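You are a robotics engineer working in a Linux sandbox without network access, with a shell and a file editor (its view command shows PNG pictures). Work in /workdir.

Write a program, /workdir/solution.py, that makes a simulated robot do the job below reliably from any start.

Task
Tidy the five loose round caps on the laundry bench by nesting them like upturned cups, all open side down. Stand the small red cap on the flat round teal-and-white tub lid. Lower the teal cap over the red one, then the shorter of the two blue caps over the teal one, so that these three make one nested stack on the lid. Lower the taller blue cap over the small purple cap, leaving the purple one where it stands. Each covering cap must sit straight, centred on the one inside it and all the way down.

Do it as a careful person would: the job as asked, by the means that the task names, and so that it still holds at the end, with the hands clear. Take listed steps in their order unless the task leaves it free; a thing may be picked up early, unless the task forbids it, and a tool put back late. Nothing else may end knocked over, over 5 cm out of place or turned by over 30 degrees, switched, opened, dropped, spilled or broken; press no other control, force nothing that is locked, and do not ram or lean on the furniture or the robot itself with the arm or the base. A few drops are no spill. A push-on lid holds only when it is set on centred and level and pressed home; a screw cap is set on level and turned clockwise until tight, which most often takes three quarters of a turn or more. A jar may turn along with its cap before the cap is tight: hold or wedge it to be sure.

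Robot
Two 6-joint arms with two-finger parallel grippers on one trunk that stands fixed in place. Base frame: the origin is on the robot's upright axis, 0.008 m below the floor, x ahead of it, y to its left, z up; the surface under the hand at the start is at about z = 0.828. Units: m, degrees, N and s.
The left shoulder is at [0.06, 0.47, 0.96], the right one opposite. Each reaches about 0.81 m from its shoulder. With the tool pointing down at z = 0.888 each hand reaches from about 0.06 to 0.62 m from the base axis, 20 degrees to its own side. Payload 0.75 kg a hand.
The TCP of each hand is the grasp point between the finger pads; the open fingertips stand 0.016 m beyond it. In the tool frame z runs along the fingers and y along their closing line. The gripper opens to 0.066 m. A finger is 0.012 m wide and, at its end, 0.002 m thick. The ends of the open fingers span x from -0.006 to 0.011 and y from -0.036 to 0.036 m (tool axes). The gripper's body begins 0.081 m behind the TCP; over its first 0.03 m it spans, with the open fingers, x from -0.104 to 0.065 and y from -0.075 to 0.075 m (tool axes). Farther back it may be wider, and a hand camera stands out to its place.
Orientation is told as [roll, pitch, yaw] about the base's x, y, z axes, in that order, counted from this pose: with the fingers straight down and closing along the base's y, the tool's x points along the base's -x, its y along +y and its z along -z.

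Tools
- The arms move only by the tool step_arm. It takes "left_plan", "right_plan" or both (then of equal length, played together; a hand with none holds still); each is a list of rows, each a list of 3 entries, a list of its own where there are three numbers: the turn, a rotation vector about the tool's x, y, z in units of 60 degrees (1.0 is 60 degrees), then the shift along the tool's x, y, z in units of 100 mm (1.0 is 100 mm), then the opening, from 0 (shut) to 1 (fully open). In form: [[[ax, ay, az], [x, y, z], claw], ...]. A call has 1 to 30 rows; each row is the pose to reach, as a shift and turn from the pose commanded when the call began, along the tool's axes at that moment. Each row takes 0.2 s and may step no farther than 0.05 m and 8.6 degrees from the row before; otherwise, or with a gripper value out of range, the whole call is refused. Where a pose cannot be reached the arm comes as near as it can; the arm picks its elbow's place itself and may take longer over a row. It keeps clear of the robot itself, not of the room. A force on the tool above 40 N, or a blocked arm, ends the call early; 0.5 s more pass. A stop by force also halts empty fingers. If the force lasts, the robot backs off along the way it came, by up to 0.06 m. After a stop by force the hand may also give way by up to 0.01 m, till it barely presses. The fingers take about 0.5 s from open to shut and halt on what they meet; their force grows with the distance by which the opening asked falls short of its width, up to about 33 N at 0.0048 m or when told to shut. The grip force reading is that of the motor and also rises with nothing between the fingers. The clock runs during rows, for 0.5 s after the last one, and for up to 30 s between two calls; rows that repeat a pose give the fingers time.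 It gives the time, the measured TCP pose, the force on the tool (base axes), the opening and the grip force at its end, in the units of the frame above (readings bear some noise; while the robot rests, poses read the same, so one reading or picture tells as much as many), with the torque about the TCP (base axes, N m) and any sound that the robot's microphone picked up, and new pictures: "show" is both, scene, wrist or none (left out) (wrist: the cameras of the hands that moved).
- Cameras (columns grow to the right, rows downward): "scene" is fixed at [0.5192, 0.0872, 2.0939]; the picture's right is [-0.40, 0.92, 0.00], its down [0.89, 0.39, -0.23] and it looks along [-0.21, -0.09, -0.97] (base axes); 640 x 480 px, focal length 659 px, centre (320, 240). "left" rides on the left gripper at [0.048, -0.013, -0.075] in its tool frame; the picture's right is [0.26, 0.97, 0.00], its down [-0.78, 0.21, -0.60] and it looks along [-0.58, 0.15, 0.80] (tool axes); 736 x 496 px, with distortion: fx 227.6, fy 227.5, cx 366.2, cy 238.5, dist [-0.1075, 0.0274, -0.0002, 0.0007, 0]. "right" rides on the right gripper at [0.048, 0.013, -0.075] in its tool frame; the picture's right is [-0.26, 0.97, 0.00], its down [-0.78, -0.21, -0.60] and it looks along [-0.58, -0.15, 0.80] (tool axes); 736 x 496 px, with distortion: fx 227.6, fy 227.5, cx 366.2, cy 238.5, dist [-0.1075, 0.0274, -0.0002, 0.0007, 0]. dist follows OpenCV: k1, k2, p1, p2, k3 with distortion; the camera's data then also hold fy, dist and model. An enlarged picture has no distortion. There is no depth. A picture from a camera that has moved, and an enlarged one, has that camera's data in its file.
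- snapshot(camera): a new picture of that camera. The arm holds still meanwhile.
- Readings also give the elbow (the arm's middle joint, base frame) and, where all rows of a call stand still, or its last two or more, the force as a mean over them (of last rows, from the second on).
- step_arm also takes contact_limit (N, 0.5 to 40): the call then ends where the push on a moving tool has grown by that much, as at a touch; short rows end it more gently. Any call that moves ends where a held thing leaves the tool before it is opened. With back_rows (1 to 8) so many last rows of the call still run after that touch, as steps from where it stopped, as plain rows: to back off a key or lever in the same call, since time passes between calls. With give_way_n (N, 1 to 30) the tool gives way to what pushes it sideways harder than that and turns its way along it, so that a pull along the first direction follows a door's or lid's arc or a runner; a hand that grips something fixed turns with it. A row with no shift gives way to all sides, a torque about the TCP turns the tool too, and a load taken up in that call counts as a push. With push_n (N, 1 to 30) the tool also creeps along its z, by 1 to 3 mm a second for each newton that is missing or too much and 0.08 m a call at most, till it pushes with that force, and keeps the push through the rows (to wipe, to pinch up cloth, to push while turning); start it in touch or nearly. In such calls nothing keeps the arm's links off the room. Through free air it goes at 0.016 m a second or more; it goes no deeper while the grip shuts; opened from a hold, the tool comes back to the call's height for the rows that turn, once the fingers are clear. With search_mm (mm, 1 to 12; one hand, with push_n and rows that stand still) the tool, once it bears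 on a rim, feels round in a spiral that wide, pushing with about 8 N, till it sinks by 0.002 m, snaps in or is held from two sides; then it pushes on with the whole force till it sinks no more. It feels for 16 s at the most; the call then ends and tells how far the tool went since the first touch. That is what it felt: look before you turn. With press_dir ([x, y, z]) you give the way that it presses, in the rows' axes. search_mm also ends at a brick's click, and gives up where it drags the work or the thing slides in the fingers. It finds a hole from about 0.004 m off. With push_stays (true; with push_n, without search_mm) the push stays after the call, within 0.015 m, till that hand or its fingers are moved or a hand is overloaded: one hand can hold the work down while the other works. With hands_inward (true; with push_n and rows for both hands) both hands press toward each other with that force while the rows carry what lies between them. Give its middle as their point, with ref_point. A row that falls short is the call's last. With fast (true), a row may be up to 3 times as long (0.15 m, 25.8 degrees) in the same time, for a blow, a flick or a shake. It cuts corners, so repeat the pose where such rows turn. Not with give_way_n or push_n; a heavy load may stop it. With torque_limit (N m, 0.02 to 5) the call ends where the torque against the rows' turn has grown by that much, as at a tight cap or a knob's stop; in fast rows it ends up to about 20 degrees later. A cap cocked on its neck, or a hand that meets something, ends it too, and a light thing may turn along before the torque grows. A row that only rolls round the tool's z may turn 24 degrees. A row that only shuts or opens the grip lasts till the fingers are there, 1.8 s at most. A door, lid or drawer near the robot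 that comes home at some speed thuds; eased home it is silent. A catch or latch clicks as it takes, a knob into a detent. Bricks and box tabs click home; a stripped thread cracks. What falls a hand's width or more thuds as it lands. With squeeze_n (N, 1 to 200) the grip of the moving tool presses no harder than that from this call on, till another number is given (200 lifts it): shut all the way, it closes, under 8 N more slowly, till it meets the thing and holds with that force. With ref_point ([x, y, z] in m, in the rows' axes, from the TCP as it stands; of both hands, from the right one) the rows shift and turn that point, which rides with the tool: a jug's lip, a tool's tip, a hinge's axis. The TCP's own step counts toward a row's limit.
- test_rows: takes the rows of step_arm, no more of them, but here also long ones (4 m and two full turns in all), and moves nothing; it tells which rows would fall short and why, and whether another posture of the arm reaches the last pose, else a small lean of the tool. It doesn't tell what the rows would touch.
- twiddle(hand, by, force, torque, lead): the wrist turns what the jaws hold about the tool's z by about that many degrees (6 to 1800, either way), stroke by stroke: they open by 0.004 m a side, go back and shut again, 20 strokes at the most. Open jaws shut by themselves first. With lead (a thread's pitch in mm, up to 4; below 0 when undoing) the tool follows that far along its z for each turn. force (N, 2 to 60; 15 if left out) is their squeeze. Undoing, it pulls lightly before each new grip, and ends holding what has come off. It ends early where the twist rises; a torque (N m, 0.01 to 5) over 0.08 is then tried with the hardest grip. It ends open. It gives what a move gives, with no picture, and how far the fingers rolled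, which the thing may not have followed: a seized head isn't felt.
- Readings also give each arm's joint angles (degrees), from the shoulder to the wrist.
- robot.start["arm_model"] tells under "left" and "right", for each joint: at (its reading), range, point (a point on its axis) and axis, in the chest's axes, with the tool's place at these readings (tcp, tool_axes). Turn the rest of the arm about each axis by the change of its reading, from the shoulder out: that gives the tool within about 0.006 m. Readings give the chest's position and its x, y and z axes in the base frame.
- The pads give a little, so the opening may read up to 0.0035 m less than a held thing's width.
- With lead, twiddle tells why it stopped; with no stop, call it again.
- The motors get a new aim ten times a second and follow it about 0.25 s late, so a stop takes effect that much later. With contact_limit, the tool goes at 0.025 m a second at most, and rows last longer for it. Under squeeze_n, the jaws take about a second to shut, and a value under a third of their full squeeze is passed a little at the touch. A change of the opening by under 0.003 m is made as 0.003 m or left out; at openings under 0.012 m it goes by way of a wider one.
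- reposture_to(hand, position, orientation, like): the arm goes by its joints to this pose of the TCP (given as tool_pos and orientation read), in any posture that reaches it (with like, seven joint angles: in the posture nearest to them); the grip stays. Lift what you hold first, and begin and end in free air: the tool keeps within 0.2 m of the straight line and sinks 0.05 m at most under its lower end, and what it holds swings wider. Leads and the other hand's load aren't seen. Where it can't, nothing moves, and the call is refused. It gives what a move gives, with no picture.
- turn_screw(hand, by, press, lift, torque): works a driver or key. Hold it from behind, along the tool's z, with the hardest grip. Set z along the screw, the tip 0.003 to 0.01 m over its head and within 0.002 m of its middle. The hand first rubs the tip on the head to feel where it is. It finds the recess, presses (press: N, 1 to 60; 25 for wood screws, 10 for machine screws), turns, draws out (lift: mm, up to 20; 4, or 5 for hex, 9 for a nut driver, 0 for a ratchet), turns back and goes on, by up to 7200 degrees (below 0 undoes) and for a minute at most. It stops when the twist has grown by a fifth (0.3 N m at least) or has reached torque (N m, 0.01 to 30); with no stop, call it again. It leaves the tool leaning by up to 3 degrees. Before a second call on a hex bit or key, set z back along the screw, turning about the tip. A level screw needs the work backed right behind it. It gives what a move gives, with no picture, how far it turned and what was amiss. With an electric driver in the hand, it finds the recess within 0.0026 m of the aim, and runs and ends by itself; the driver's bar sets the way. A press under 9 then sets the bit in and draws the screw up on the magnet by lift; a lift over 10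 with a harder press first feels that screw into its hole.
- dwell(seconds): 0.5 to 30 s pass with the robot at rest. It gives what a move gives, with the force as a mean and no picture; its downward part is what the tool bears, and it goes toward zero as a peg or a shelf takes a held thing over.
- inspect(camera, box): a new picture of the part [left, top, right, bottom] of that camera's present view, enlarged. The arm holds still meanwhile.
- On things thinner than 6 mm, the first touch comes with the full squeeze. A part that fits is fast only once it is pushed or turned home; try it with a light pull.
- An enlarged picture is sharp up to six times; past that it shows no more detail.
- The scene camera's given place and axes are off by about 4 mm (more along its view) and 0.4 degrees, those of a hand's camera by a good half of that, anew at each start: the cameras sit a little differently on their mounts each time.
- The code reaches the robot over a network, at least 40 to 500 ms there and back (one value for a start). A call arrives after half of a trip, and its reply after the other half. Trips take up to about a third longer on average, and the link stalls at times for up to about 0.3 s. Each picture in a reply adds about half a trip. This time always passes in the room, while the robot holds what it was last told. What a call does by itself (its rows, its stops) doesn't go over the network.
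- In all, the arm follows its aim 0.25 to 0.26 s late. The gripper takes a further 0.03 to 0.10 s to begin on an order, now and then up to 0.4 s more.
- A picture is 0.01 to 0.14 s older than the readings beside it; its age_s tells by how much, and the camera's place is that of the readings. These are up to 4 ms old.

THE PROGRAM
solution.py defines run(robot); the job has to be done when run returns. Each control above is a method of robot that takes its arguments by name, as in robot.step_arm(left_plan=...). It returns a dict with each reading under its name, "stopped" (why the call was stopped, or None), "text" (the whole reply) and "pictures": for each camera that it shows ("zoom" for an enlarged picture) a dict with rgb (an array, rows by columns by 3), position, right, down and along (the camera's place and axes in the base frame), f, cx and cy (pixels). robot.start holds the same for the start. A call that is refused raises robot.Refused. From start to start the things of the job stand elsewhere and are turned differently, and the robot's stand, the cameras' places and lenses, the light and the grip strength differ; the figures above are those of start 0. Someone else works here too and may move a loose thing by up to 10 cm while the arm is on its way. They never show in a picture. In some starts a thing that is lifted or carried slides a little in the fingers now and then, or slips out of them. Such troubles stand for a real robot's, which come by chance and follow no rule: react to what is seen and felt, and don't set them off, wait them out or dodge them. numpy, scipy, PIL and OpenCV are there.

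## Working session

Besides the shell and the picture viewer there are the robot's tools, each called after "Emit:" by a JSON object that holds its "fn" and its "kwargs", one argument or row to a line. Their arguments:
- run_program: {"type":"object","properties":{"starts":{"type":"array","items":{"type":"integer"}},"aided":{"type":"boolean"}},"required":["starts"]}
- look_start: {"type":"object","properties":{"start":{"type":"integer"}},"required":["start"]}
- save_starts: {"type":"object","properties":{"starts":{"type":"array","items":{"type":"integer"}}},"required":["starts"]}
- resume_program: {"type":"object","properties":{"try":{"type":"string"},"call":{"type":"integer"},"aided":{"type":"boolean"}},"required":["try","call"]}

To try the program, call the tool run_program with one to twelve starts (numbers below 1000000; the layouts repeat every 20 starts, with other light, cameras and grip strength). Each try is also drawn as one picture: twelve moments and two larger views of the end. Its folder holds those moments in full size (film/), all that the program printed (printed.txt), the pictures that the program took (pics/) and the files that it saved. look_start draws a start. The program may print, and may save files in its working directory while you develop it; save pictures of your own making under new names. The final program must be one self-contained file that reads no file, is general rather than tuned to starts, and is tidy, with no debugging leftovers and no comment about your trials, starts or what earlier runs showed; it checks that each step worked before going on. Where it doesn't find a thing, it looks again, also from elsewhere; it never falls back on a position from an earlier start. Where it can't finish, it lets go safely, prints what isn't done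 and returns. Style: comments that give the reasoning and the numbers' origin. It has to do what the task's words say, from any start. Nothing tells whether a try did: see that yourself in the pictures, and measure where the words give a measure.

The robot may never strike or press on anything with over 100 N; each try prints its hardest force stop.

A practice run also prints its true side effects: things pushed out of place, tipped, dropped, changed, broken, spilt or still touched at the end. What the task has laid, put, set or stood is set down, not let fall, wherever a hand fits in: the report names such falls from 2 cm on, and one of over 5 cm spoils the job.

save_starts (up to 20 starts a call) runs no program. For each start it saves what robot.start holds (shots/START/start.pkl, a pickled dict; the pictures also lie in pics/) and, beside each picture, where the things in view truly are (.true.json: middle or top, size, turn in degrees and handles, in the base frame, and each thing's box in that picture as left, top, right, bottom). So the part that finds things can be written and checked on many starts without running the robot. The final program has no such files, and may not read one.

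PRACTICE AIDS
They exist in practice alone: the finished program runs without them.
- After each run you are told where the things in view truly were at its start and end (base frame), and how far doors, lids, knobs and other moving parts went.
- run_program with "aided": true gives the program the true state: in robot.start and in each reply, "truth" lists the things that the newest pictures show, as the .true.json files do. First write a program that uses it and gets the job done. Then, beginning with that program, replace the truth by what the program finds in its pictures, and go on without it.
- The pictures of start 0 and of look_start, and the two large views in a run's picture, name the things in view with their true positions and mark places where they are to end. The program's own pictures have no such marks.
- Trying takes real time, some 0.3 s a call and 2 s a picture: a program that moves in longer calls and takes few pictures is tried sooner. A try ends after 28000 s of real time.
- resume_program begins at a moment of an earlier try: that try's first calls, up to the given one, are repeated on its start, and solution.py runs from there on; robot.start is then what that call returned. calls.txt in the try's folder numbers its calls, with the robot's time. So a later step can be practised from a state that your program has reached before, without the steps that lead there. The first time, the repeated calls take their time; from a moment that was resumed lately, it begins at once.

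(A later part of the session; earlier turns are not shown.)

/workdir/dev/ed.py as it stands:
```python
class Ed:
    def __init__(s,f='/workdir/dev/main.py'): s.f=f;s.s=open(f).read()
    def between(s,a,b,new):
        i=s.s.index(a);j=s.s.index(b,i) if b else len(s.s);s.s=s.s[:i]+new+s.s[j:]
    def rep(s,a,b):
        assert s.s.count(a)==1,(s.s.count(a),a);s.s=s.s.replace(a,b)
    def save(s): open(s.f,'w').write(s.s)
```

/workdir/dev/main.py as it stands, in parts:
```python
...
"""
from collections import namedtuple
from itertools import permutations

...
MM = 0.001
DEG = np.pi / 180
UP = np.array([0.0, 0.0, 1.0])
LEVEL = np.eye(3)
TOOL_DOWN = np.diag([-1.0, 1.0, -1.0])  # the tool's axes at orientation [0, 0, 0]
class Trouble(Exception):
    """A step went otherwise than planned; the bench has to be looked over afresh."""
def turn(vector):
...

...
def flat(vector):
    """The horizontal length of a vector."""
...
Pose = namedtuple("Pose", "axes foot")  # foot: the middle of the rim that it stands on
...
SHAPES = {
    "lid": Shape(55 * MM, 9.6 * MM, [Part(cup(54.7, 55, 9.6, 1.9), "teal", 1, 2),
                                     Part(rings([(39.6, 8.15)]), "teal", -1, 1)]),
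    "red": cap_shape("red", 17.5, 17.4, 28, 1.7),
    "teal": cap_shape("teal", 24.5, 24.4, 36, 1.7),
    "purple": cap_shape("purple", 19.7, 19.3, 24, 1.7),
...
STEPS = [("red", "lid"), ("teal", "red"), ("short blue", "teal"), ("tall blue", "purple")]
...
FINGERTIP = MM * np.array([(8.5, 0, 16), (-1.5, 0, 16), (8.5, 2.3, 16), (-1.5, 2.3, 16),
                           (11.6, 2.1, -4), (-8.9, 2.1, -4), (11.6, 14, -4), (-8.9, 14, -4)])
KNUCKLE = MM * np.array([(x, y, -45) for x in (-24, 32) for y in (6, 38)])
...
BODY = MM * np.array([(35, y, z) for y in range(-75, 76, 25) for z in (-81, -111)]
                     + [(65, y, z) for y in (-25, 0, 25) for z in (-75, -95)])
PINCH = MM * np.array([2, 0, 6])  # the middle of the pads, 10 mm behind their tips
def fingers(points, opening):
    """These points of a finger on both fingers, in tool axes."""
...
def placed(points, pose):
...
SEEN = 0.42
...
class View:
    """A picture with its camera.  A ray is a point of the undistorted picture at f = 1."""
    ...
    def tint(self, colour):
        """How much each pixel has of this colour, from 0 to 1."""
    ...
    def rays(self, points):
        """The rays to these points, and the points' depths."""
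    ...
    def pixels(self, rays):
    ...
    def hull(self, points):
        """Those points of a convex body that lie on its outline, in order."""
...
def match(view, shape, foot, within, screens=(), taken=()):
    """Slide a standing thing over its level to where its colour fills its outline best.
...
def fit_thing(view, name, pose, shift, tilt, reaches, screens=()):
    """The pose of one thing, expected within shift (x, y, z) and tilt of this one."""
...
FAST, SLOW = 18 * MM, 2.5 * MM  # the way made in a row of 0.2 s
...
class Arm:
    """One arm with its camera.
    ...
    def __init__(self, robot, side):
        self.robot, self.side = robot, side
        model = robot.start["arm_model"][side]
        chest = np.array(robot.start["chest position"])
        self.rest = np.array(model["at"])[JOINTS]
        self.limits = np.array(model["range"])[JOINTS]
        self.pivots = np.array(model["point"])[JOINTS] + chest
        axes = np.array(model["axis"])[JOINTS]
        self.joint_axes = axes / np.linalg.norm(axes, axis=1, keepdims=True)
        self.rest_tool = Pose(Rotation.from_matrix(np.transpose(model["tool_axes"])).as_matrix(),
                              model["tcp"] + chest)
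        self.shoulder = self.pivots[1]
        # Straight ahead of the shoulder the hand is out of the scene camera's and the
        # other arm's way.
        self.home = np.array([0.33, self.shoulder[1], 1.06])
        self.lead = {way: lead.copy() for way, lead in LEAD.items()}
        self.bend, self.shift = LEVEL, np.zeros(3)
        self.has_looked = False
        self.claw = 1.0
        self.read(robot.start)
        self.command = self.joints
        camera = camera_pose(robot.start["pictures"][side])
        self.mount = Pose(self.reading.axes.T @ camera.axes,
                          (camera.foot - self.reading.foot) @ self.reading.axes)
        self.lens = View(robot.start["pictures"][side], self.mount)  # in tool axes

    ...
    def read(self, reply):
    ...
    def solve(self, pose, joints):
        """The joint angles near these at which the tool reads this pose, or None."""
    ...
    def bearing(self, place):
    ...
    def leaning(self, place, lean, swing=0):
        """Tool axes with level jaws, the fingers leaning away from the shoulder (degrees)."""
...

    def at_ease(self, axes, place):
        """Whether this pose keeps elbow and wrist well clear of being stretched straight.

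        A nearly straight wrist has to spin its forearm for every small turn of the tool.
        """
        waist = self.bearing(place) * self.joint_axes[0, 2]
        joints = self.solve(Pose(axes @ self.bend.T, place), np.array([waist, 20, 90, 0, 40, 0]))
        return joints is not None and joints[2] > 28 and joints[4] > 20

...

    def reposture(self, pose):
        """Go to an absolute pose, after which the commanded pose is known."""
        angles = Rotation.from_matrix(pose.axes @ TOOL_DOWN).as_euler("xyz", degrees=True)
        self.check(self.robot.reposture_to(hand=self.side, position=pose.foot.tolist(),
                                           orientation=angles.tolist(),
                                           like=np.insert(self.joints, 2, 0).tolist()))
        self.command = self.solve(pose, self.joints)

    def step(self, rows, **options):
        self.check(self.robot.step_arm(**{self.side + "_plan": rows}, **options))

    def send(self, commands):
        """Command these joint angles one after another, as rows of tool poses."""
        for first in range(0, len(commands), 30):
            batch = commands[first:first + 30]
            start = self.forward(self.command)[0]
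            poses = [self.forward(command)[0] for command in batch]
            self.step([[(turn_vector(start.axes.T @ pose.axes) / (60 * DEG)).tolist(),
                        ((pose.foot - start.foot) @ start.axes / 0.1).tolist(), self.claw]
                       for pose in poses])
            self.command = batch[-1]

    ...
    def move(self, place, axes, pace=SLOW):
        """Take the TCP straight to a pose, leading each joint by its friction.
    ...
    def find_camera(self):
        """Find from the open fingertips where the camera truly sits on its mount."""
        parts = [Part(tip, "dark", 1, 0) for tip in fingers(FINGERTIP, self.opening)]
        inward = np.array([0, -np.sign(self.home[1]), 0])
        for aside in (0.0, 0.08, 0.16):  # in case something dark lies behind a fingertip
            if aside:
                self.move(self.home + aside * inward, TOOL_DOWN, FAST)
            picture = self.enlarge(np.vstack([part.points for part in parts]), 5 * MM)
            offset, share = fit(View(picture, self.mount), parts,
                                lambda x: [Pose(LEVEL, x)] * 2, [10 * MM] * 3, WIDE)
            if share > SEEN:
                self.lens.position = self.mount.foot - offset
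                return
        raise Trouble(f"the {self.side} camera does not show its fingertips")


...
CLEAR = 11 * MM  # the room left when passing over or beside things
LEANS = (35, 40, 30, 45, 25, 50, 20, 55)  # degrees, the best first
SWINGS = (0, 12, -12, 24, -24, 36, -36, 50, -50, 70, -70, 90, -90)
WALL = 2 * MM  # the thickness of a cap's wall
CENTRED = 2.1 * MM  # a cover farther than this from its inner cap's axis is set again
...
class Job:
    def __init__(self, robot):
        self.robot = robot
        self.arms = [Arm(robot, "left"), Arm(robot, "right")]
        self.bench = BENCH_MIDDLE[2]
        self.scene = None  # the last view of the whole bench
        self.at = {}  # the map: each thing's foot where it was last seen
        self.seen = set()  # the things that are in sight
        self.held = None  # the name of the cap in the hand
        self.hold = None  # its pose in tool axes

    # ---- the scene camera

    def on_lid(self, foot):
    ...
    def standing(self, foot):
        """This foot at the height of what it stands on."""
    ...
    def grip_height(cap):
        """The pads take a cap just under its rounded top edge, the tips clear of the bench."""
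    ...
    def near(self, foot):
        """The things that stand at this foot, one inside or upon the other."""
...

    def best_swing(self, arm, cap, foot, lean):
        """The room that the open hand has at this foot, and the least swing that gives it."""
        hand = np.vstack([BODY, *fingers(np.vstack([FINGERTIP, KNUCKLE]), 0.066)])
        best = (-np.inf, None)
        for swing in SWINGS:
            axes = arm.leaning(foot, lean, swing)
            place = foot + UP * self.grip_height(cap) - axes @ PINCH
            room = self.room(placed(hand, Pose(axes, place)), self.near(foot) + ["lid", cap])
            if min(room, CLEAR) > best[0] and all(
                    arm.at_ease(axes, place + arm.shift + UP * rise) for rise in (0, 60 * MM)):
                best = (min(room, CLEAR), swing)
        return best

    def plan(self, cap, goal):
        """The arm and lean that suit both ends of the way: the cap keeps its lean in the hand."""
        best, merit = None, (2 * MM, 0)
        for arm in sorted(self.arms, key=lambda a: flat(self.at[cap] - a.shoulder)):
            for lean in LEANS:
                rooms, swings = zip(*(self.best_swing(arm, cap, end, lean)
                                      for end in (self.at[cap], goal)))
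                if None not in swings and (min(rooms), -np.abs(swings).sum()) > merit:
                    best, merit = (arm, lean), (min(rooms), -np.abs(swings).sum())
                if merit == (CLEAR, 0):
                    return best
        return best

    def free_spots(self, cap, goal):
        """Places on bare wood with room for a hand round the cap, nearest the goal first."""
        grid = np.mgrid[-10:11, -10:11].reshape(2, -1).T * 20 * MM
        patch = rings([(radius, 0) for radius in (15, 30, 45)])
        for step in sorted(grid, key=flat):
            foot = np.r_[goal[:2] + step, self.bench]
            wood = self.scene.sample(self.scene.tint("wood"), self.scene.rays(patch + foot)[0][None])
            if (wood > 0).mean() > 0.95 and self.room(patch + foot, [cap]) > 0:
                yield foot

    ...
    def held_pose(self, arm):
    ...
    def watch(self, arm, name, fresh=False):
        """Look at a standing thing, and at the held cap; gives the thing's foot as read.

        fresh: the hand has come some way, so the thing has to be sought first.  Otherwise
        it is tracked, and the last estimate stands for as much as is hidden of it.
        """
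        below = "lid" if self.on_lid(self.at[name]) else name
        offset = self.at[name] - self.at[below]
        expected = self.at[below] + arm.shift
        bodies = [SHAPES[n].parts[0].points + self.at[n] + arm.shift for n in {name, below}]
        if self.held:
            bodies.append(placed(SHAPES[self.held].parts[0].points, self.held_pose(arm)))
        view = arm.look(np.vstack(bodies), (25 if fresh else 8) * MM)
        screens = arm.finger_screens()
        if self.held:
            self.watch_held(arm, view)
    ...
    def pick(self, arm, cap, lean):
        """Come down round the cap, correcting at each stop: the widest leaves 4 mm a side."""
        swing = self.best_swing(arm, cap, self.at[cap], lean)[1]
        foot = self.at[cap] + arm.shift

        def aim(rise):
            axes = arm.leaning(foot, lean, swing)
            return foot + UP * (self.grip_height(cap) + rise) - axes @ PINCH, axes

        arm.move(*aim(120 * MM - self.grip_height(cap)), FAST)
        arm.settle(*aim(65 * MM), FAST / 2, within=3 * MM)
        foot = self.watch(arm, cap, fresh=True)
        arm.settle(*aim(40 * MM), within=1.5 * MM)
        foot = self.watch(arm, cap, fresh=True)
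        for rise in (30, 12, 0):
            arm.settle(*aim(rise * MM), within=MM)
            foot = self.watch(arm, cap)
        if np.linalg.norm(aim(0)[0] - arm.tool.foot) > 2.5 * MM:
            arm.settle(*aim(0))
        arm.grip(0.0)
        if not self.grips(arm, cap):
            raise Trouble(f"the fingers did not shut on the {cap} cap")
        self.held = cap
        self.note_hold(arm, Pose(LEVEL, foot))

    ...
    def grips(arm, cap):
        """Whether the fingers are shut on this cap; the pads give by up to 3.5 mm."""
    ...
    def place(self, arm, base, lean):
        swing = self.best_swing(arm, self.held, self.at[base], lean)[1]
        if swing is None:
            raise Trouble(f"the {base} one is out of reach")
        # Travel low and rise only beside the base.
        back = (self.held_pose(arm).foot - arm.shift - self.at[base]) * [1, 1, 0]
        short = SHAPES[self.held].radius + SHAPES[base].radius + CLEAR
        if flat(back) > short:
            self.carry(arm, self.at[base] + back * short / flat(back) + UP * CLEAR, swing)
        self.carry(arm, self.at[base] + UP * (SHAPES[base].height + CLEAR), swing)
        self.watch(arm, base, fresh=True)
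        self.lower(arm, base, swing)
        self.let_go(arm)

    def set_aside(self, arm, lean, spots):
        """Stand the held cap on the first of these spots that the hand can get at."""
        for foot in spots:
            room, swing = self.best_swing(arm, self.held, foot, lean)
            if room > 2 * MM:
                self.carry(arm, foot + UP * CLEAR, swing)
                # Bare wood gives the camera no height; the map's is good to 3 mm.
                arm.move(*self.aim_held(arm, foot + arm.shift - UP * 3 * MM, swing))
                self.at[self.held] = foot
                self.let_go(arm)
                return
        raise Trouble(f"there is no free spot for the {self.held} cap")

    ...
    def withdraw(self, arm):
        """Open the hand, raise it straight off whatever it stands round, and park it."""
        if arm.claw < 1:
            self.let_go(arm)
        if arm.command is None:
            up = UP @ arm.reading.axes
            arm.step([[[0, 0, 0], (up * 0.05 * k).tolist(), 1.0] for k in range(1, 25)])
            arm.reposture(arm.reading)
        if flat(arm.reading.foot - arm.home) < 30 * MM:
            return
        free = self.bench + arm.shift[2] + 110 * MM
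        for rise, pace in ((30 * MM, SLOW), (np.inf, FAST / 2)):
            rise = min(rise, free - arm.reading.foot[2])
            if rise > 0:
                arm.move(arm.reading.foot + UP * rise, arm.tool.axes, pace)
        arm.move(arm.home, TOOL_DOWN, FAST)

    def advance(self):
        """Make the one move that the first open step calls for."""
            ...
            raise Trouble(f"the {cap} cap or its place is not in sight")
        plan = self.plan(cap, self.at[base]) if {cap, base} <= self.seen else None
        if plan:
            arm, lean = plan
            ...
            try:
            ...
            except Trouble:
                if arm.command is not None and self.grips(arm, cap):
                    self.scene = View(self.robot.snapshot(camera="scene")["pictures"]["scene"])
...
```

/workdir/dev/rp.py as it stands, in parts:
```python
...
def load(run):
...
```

```bash
cd /workdir && cp dev/main.py dev/main_v2.py && python - <<'E'
import sys;sys.path.insert(0,'dev')
from ed import Ed
e=Ed()
e.rep("from collections import namedtuple\n","from collections import Counter, namedtuple\n")
# ease
e.between("    def at_ease(self, axes, place):","    def reposture(self",'''    def ease(self, axes, place):
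        """1 where elbow and wrist are well bent in this pose, falling to 0 as one straightens.

        With the elbow bent by a mere 35 degrees, the joints' friction reads as a 40 N push
        and stops the arm.  A nearly straight wrist spins its forearm for every small turn.
        """
        waist = self.bearing(place) * self.joint_axes[0, 2]
        joints = self.solve(Pose(axes @ self.bend.T, place), np.array([waist, 20, 90, 0, 40, 0]))
        return 0.0 if joints is None else min(joints[2] / 58, joints[4] / 24, 1.0)

    def check(self, reply):
        """Take a reply's readings.  After a stop, the command is where the arm has got to."""
        self.read(reply)
        if reply["stopped"]:
            self.command = self.joints
            raise Trouble(f"the {self.side} arm {reply['stopped']}")

''')
e.between("    def reposture(self","    def step(self",'''    def park(self):
        """Go home by an absolute order, after which the commanded pose is known exactly."""
        self.check(self.robot.reposture_to(hand=self.side, position=self.home.tolist(),
                                           orientation=[0, 0, 0],
                                           like=np.insert(self.joints, 2, 0).tolist()))
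        exact = self.solve(Pose(TOOL_DOWN, self.home), self.joints)
        self.command = self.joints if exact is None else exact
        self.parked = True

''')
e.rep('''        for first in range(0, len(commands), 30):
''','''        self.parked = False
        for first in range(0, len(commands), 30):
''')
e.rep('''        self.has_looked = False
        self.claw''','''        self.parked = self.calibrated = self.has_looked = False
        self.claw''')
e.rep('''                self.lens.position = self.mount.foot - offset
''','''                self.lens.position, self.calibrated = self.mount.foot - offset, True
''')
e.between("    def best_swing(self","    def free_spots(self",'''    def best_swing(self, arm, cap, foot, lean):
        """The merit of the best swing for the hand at this foot, and that swing.

        The merit is 1 with the arm at ease, room for the open hand and no swing.
        """
        hand = np.vstack([BODY, *fingers(np.vstack([FINGERTIP, KNUCKLE]), 0.066)])
        best = (0.0, 0)
        for swing in SWINGS:
            cost = abs(swing) / 500
            if best[0] >= 1 - cost:
                break
            axes = arm.leaning(foot, lean, swing)
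            place = foot + UP * self.grip_height(cap) - axes @ PINCH
            room = self.room(placed(hand, Pose(axes, place)), self.near(foot) + ["lid", cap])
            if room > 2 * MM:
                ease = min(arm.ease(axes, place + arm.shift + UP * rise) for rise in (0, 80 * MM))
                merit = min(ease, 0.8 + 0.2 * room / CLEAR) - cost
                best = max(best, (merit, swing))
        return best

    def plan(self, cap, goal):
        """The arm and lean that suit both ends of the way: the cap keeps its lean in the hand.

        A way that was tried before counts for less, so that a mishap is not repeated.
        """
        best, best_merit = None, -np.inf
        for arm in sorted(self.arms, key=lambda a: flat(self.at[cap] - a.shoulder)):
            for lean in LEANS:
                merit = min(self.best_swing(arm, cap, end, lean)[0] for end in (self.at[cap], goal))
                worth = merit - 0.04 * self.tried[cap, arm, lean]
                if merit > WORKABLE and worth > best_merit:
                    best, best_merit = (arm, lean), worth
        return best

''')
e.rep('''WALL = 2 * MM''','''WORKABLE = 0.72  # the least merit of a plan: an elbow bent by 42 degrees, a wrist by 17
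WALL = 2 * MM''')
e.rep('''        self.hold = None  # its pose in tool axes
''','''        self.hold = None  # its pose in tool axes
        self.tried = Counter()  # how often each cap was gone for, by arm and lean
''')
e.rep('''        swing = self.best_swing(arm, cap, self.at[cap], lean)[1]
''','''        self.tried[cap, arm, lean] += 1
        swing = self.best_swing(arm, cap, self.at[cap], lean)[1]
''')
e.rep('''        if swing is None:
            raise Trouble(f"the {base} one is out of reach")
''','')
e.rep('''            room, swing = self.best_swing(arm, self.held, foot, lean)
            if room > 2 * MM:
''','''            merit, swing = self.best_swing(arm, self.held, foot, lean)
            if merit > WORKABLE - 0.1:  # the hand's tilt is known better than when planning
''')
e.rep('''        below = "lid" if self.on_lid(self.at[name]) else name
''','''        below = "lid" if self.held and self.on_lid(self.at[name]) else name
''')
e.between("        if arm.command is None:\n            up","        free = self.bench",'''        if arm.parked:
            return
''')
e.rep('''        arm.move(arm.home, TOOL_DOWN, FAST)

''','''        arm.move(arm.home, TOOL_DOWN @ arm.bend, FAST)
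        arm.park()

''')
e.rep("if arm.command is not None and self.grips(arm, cap):","if self.grips(arm, cap):")
e.save()
E
cat > dev/t_plan.py <<'E'
import sys,json,time;sys.path.insert(0,'dev')
from rp import *
class R: pass
def mk(s):
    r=R();r.start=pickle.load(open(f'shots/{s}/start.pkl','rb'));j=Job(r)
    T=[t for t in json.load(open(f'shots/{s}/pics/000_scene.true.json'))['things'] if t['name']=='lid']
    for n,t in zip(['red','lid','teal','short blue','tall blue','purple'],T): j.at[n]=np.r_[t['centre'][:2],t['foot_top_z'][0]]
    j.bench=j.at['lid'][2];return j
if __name__=='__main__':
  for s in range(20):
    j=mk(s);o=[];t=time.time()
    for c,b in STEPS:
        p=j.plan(c,j.at[b])
        o.append(p and p[0].side[0]+str(p[1])+''.join(' %.2f/%d'%x for x in (j.best_swing(p[0],c,e,p[1]) for e in (j.at[c],j.at[b]))))
        j.at[c]=j.standing(j.at[b])
    print(s,*o,'%.1f'%(time.time()-t),sep=' | ')
E
python dev/t_plan.py
```

```text
0 | l20 1.00/0 1.00/0 | l25 1.00/0 1.00/0 | r25 1.00/0 1.00/0 | r20 1.00/0 1.00/0 | 6.4
1 | l20 1.00/0 1.00/0 | l20 1.00/0 1.00/0 | r30 1.00/0 1.00/0 | r20 1.00/0 1.00/0 | 6.5
2 | l20 1.00/0 1.00/0 | l25 1.00/0 1.00/0 | r45 0.95/24 0.98/0 | r25 1.00/0 1.00/0 | 9.4
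3 | l50 0.95/24 0.95/24 | l20 1.00/0 1.00/0 | r30 0.97/-12 0.96/0 | r20 1.00/0 1.00/0 | 6.1
4 | l20 0.97/-12 1.00/0 | l20 1.00/0 1.00/0 | r30 0.98/12 1.00/0 | r20 1.00/0 1.00/0 | 5.7
5 | l20 1.00/0 1.00/0 | l20 1.00/0 1.00/0 | r40 0.95/24 1.00/0 | r25 1.00/0 1.00/0 | 7.6
6 | l20 1.00/0 1.00/0 | l20 1.00/0 1.00/0 | r40 0.93/36 0.97/0 | r25 1.00/0 1.00/0 | 8.4
7 | l20 1.00/0 1.00/0 | l20 1.00/0 1.00/0 | r40 0.95/24 1.00/0 | r25 1.00/0 1.00/0 | 6.6
8 | l20 1.00/0 1.00/0 | l25 1.00/0 1.00/0 | r40 0.95/24 1.00/0 | r20 1.00/0 1.00/0 | 7.3
9 | l20 1.00/0 1.00/0 | l25 1.00/0 1.00/0 | r40 0.93/36 1.00/0 | r25 1.00/0 1.00/0 | 8.4
10 | r40 0.99/0 1.00/0 | l25 1.00/0 1.00/0 | r35 0.93/36 0.97/0 | r25 1.00/0 1.00/0 | 8.2
11 | l20 1.00/0 1.00/0 | l25 1.00/0 1.00/0 | r30 0.98/12 0.96/0 | r20 1.00/0 1.00/0 | 7.2
12 | l20 1.00/0 1.00/0 | l20 1.00/0 1.00/0 | r40 0.95/24 1.00/0 | r25 1.00/0 1.00/0 | 7.5
13 | l25 1.00/0 1.00/0 | l25 1.00/0 1.00/0 | r35 0.95/24 1.00/0 | r25 1.00/0 1.00/0 | 7.5
14 | l20 1.00/0 1.00/0 | l20 1.00/0 1.00/0 | r30 0.98/12 1.00/0 | r20 1.00/0 1.00/0 | 6.1
15 | l20 1.00/0 1.00/0 | l20 1.00/0 1.00/0 | r45 0.95/24 0.98/12 | r25 1.00/0 1.00/0 | 7.5
16 | l20 1.00/0 1.00/0 | l20 1.00/0 1.00/0 | l50 0.95/-24 0.95/24 | r25 1.00/0 1.00/0 | 7.7
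17 | l20 1.00/0 1.00/0 | l25 1.00/0 1.00/0 | r25 1.00/0 1.00/0 | r20 1.00/0 1.00/0 | 6.1
18 | r35 0.98/0 1.00/0 | l20 1.00/0 1.00/0 | r25 1.00/0 1.00/0 | r20 1.00/0 1.00/0 | 5.0
19 | l20 1.00/0 1.00/0 | l20 1.00/0 1.00/0 | l40 0.99/0 0.95/24 | r25 1.00/0 1.00/0 | 7.5
```

```bash
cd /workdir && python - <<'E'
import sys;sys.path.insert(0,'dev')
from ed import Ed
e=Ed()
e.rep("min(joints[2] / 58, joints[4] / 24, 1.0)","min(joints[2] / 52, joints[4] / 21, 1.0)")
e.rep("cost = abs(swing) / 500","cost = np.sqrt(abs(swing)) / 60")
e.rep("worth = merit - 0.04 * self.tried[cap, arm, lean]","worth = merit - abs(lean - 32) / 400 - 0.04 * self.tried[cap, arm, lean]")
e.rep("LEANS = (35, 40, 30, 45, 25, 50, 20, 55)  # degrees, the best first","LEANS = range(16, 53, 4)  # degrees: less hides the target, more brings the camera too low")
e.rep("WORKABLE = 0.72  # the least merit of a plan: an elbow bent by 42 degrees, a wrist by 17","WORKABLE = 0.78  # the least merit of a plan: an elbow bent by 41 degrees, a wrist by 16")
e.rep("0.8 + 0.2 * room / CLEAR","0.85 + 0.15 * room / CLEAR")
e.save()
E
python dev/t_plan.py
```

```text
0 | r36 1.00/0 1.00/0 | l28 1.00/0 1.00/0 | r28 1.00/0 1.00/0 | r24 1.00/0 1.00/0 | 8.4
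1 | r36 1.00/0 1.00/0 | l24 1.00/0 1.00/0 | r32 0.99/0 1.00/0 | r24 1.00/0 1.00/0 | 7.7
2 | l20 1.00/0 1.00/0 | l24 1.00/0 1.00/0 | r40 0.92/24 0.93/0 | r28 1.00/0 1.00/0 | 10.2
3 | l20 1.00/0 1.00/0 | l20 1.00/0 1.00/0 | r28 1.00/0 1.00/0 | r24 1.00/0 1.00/0 | 6.5
4 | l20 1.00/0 1.00/0 | l20 1.00/0 1.00/0 | r28 1.00/0 1.00/0 | r24 1.00/0 1.00/0 | 6.2
5 | l20 1.00/0 1.00/0 | l24 1.00/0 1.00/0 | r32 0.99/0 0.92/0 | r24 1.00/0 1.00/0 | 9.0
6 | l24 1.00/0 1.00/0 | l24 1.00/0 1.00/0 | r36 0.90/36 0.95/0 | r28 1.00/0 1.00/0 | 10.6
7 | l20 1.00/0 1.00/0 | l24 1.00/0 1.00/0 | r36 0.92/24 1.00/0 | r24 1.00/0 1.00/0 | 9.6
8 | l24 1.00/0 1.00/0 | l28 1.00/0 1.00/0 | r32 0.99/0 0.92/0 | r24 1.00/0 1.00/0 | 10.4
9 | l24 1.00/0 1.00/0 | l28 1.00/0 1.00/0 | r36 0.90/36 1.00/0 | r28 1.00/0 1.00/0 | 11.1
10 | l24 1.00/0 1.00/0 | l28 1.00/0 1.00/0 | r32 0.99/0 0.98/0 | r28 0.99/0 1.00/0 | 10.9
11 | l24 1.00/0 1.00/0 | l28 1.00/0 1.00/0 | r28 1.00/0 1.00/0 | r24 1.00/0 1.00/0 | 9.4
12 | l20 1.00/0 1.00/0 | l24 1.00/0 1.00/0 | r32 0.99/0 0.91/0 | r24 1.00/0 1.00/0 | 9.3
13 | l24 1.00/0 1.00/0 | l28 1.00/0 1.00/0 | r32 0.99/0 1.00/0 | r24 1.00/0 1.00/0 | 10.0
14 | r36 1.00/0 1.00/0 | l24 1.00/0 1.00/0 | r28 1.00/0 1.00/0 | r24 1.00/0 1.00/0 | 7.6
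15 | l20 1.00/0 1.00/0 | l24 1.00/0 1.00/0 | r40 0.92/24 1.00/0 | r28 1.00/0 1.00/0 | 10.6
16 | l20 1.00/0 1.00/0 | l24 1.00/0 1.00/0 | l40 1.00/0 0.92/24 | r28 1.00/0 1.00/0 | 10.9
17 | r36 1.00/0 1.00/0 | l28 1.00/0 1.00/0 | r28 1.00/0 1.00/0 | r24 1.00/0 1.00/0 | 8.8
18 | r32 0.99/0 1.00/0 | l20 1.00/0 1.00/0 | r28 1.00/0 1.00/0 | r20 1.00/0 1.00/0 | 6.8
19 | l20 1.00/0 1.00/0 | l24 1.00/0 1.00/0 | l36 0.97/0 0.92/24 | r24 1.00/0 1.00/0 | 10.3
```

```bash
cd /workdir && cat > dev/job_new.py <<'E'
# ---------------------------------------------------------------------------- the job

# The middle of the stretch of bench that the hands reach, and its radius; the height is
# only a first guess, which the lid's size in the picture replaces.
BENCH_MIDDLE, BENCH_RADIUS = np.array([0.40, 0.0, 0.82]), 0.45
CLEAR = 11 * MM  # the room left when passing over or beside things
LEANS = range(16, 53, 4)  # degrees: less hides the target, more brings the camera too low
SWINGS = sorted(range(-96, 97, 12), key=abs)  # degrees round the cap from the arm's bearing
WORKABLE = 0.78  # the least merit of a plan: an elbow bent by 41 degrees, a wrist by 16
WALL = 2 * MM  # the thickness of a cap's wall
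CENTRED = 2.1 * MM  # a cover farther than this from its inner cap's axis is set again
ON_LID = 8 * MM  # the same for the red cap: the stack then stays on the flat label
ROUNDS = 20  # four moves do the job; the rest is for putting mishaps right


class Job:
    def __init__(self, robot):
        self.robot = robot
        self.arms = [Arm(robot, "left"), Arm(robot, "right")]
        self.bench = BENCH_MIDDLE[2]
        self.scene = None  # the view of the whole bench at the last survey
        self.at = {}  # the map: each thing's foot where it was last seen or put
        self.askew = {}  # the axes of any cap that does not stand flat
        self.seen = set()  # the things that are in sight
        self.held = None  # the name of the cap in the hand
        self.hold = None  # its pose in tool axes
        self.tried = Counter()  # how often each cap was gone for, by arm and lean

    # ---- the map

    def pose(self, name, shift=0.0):
        return Pose(self.askew.get(name, LEVEL), self.at[name] + shift)

    def on_lid(self, foot):
        return "lid" in self.at and flat(foot - self.at["lid"]) < SHAPES["lid"].radius

    def standing(self, foot):
        """A cap's foot at the height of what it would stand on there."""
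        return np.r_[foot[:2], self.bench + SHAPES["lid"].height * self.on_lid(foot)]

    def outermost(self, name):
        """The thing itself if in sight, else the wider cap that hides it, else None."""
        if name in self.seen:
            return name
        return next((cap for cap, _ in STEPS if cap in self.seen and name in self.at
                     and SHAPES[cap].radius > SHAPES[name].radius + WALL
                     and flat(self.at[cap] - self.at[name]) < SHAPES[cap].radius + 5 * MM), None)

    def done(self, cap, base):
        if not (self.outermost(cap) and self.outermost(base)) or cap in self.askew:
            return False
        off = flat(self.at[cap] - self.at[base])
        return off < ON_LID if base == "lid" else off < CENTRED and base not in self.seen

    def undone(self):
        return [step for step in STEPS if not self.done(*step)]

    def room(self, points, but):
        """The least distance from these points of the map to the things on the bench."""
        gaps = [np.inf]
        for name in set(self.at) - set(but):
            outline = body(name, self.pose(name))
            middle = outline.mean(0)
            aside = np.hypot(*(points - middle).T[:2]) - np.hypot(*(outline - middle).T[:2]).max()
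            gaps.append(np.maximum(aside, points[:, 2] - outline[:, 2].max()).min())
        return min(gaps)

    def note_lid(self, foot):
        """Enter the lid's place; what stands on it has gone along."""
        moved = foot - self.at.setdefault("lid", foot)
        for name in [name for name, at in self.at.items() if self.on_lid(at)]:
            self.at[name] = self.at[name] + moved
        self.seen.add("lid")

    # ---- the scene camera

    def overview(self):
        return View(self.robot.snapshot(camera="scene")["pictures"]["scene"])

    def likely_feet(self, name, count, taken=()):
        """Where the scene's colours suggest a thing, the likeliest place first."""
        taken = list(taken)
        for _ in range(count):
            foot, contrast = match(self.scene, SHAPES[name], np.r_[BENCH_MIDDLE[:2], self.bench],
                                   BENCH_RADIUS, taken=taken)
            if contrast < 0.1:  # a top that glares white still has more, from its edge
                return
            taken.append(foot)
            yield foot

    def close_up(self, foot):
        box = self.scene.box(foot + 20 * MM * UP, 68 * MM)
        return View(self.robot.inspect(camera="scene", box=box)["pictures"]["zoom"])

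    def survey_lid(self):
        for foot in self.likely_feet("lid", 3):
            pose, share = fit_thing(self.close_up(foot), "lid", Pose(LEVEL, foot),
                                    [30 * MM] * 3, 0.01 * DEG, WIDE)
            if share > SEEN:
                if not self.at:  # one bench height is kept, so that surveys compare
                    self.bench = pose.foot[2]
                sight = pose.foot - self.scene.position
                self.note_lid(pose.foot + sight * (self.bench - pose.foot[2]) / sight[2])
                return

    def fit_standing(self, view, name, foot):
        """A cap near this foot.  The lid's teal ring can draw the colour match aside."""
        feet = [match(view, SHAPES[name], self.standing(foot), 15 * MM)[0]]
        if name in self.at and flat(self.at[name] - foot) < 30 * MM:
            feet.append(self.standing(self.at[name]))
        return best_fit(fit_thing(view, name, Pose(LEVEL, start), [10 * MM, 10 * MM, 0.01 * MM],
                                  0.01 * DEG, reaches)
                        for reaches in (NARROW, WIDE) for start in feet)

    def survey_caps(self, names):
        """Find the caps of one colour."""
        spots = []
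        for foot in self.likely_feet(names[0], len(names) + 1):
            view = self.close_up(foot)
            fits = {name: self.fit_standing(view, name, foot) for name in names}
            if max(share for _, share in fits.values()) > SEEN:
                spots.append(fits)
            if len(spots) == len(names):
                break
        # From straight above, one blue cap passes for the other, so they are judged together.
        order = max(permutations(names, len(spots)),
                    key=lambda order: sum(fits[name][1] for name, fits in zip(order, spots)))
        for name, fits in zip(order, spots):
            self.at[name] = fits[name][0].foot
            self.seen.add(name)

    def survey(self):
        """Bring the map up to date, with both arms parked."""
        self.scene = self.overview()
        hidden_before = set(self.at) - self.seen
        self.seen, self.askew = set(), {}
        self.survey_lid()
        if "lid" not in self.seen:
            self.seek("lid")
        before = dict(self.at)
        for colour in COLOURS:
            self.survey_caps([name for name in SHAPES if colour in name])
        for name in ("short blue", "teal", "red", "tall blue", "purple"):  # covers first
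            if not self.outermost(name):
                self.seek(name)
        # A hidden cap is somewhere within the play that its cover leaves it.
        for cap, base in reversed(STEPS):
            if base not in self.seen and self.outermost(base) and cap not in self.askew:
                off = self.at[base] - self.at.get(cap, self.at[base])
                play = SHAPES[cap].radius - WALL - SHAPES[base].radius
                if play < flat(off) < SHAPES[cap].radius:
                    self.at[base] = self.at[cap] + off * play / flat(off)

    def check_unmoved(self, arm):
        """Colour where the survey saw none, away from all known things, is a thing moved."""
        now = self.overview()
        new = np.uint8(sum(now.tint(c) - self.scene.tint(c) > 0.5 for c in COLOURS))
        known = [body(name, self.pose(name)) for name in self.at]
        if self.held:
            known.append(body(self.held, self.held_pose(arm)) - arm.shift)
        for points in known:
            outline = [np.int32(now.pixels(now.rays(now.hull(points))[0]))]
            cv2.fillPoly(new, outline, 0)
            cv2.polylines(new, outline, True, 0, 6)
        if cv2.erode(new, np.ones((5, 5))).any():  # 5 pixels are 8 mm, half the lid's ring
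            raise Trouble("something on the bench has been moved")
E
echo
```

```text
(no output)
```

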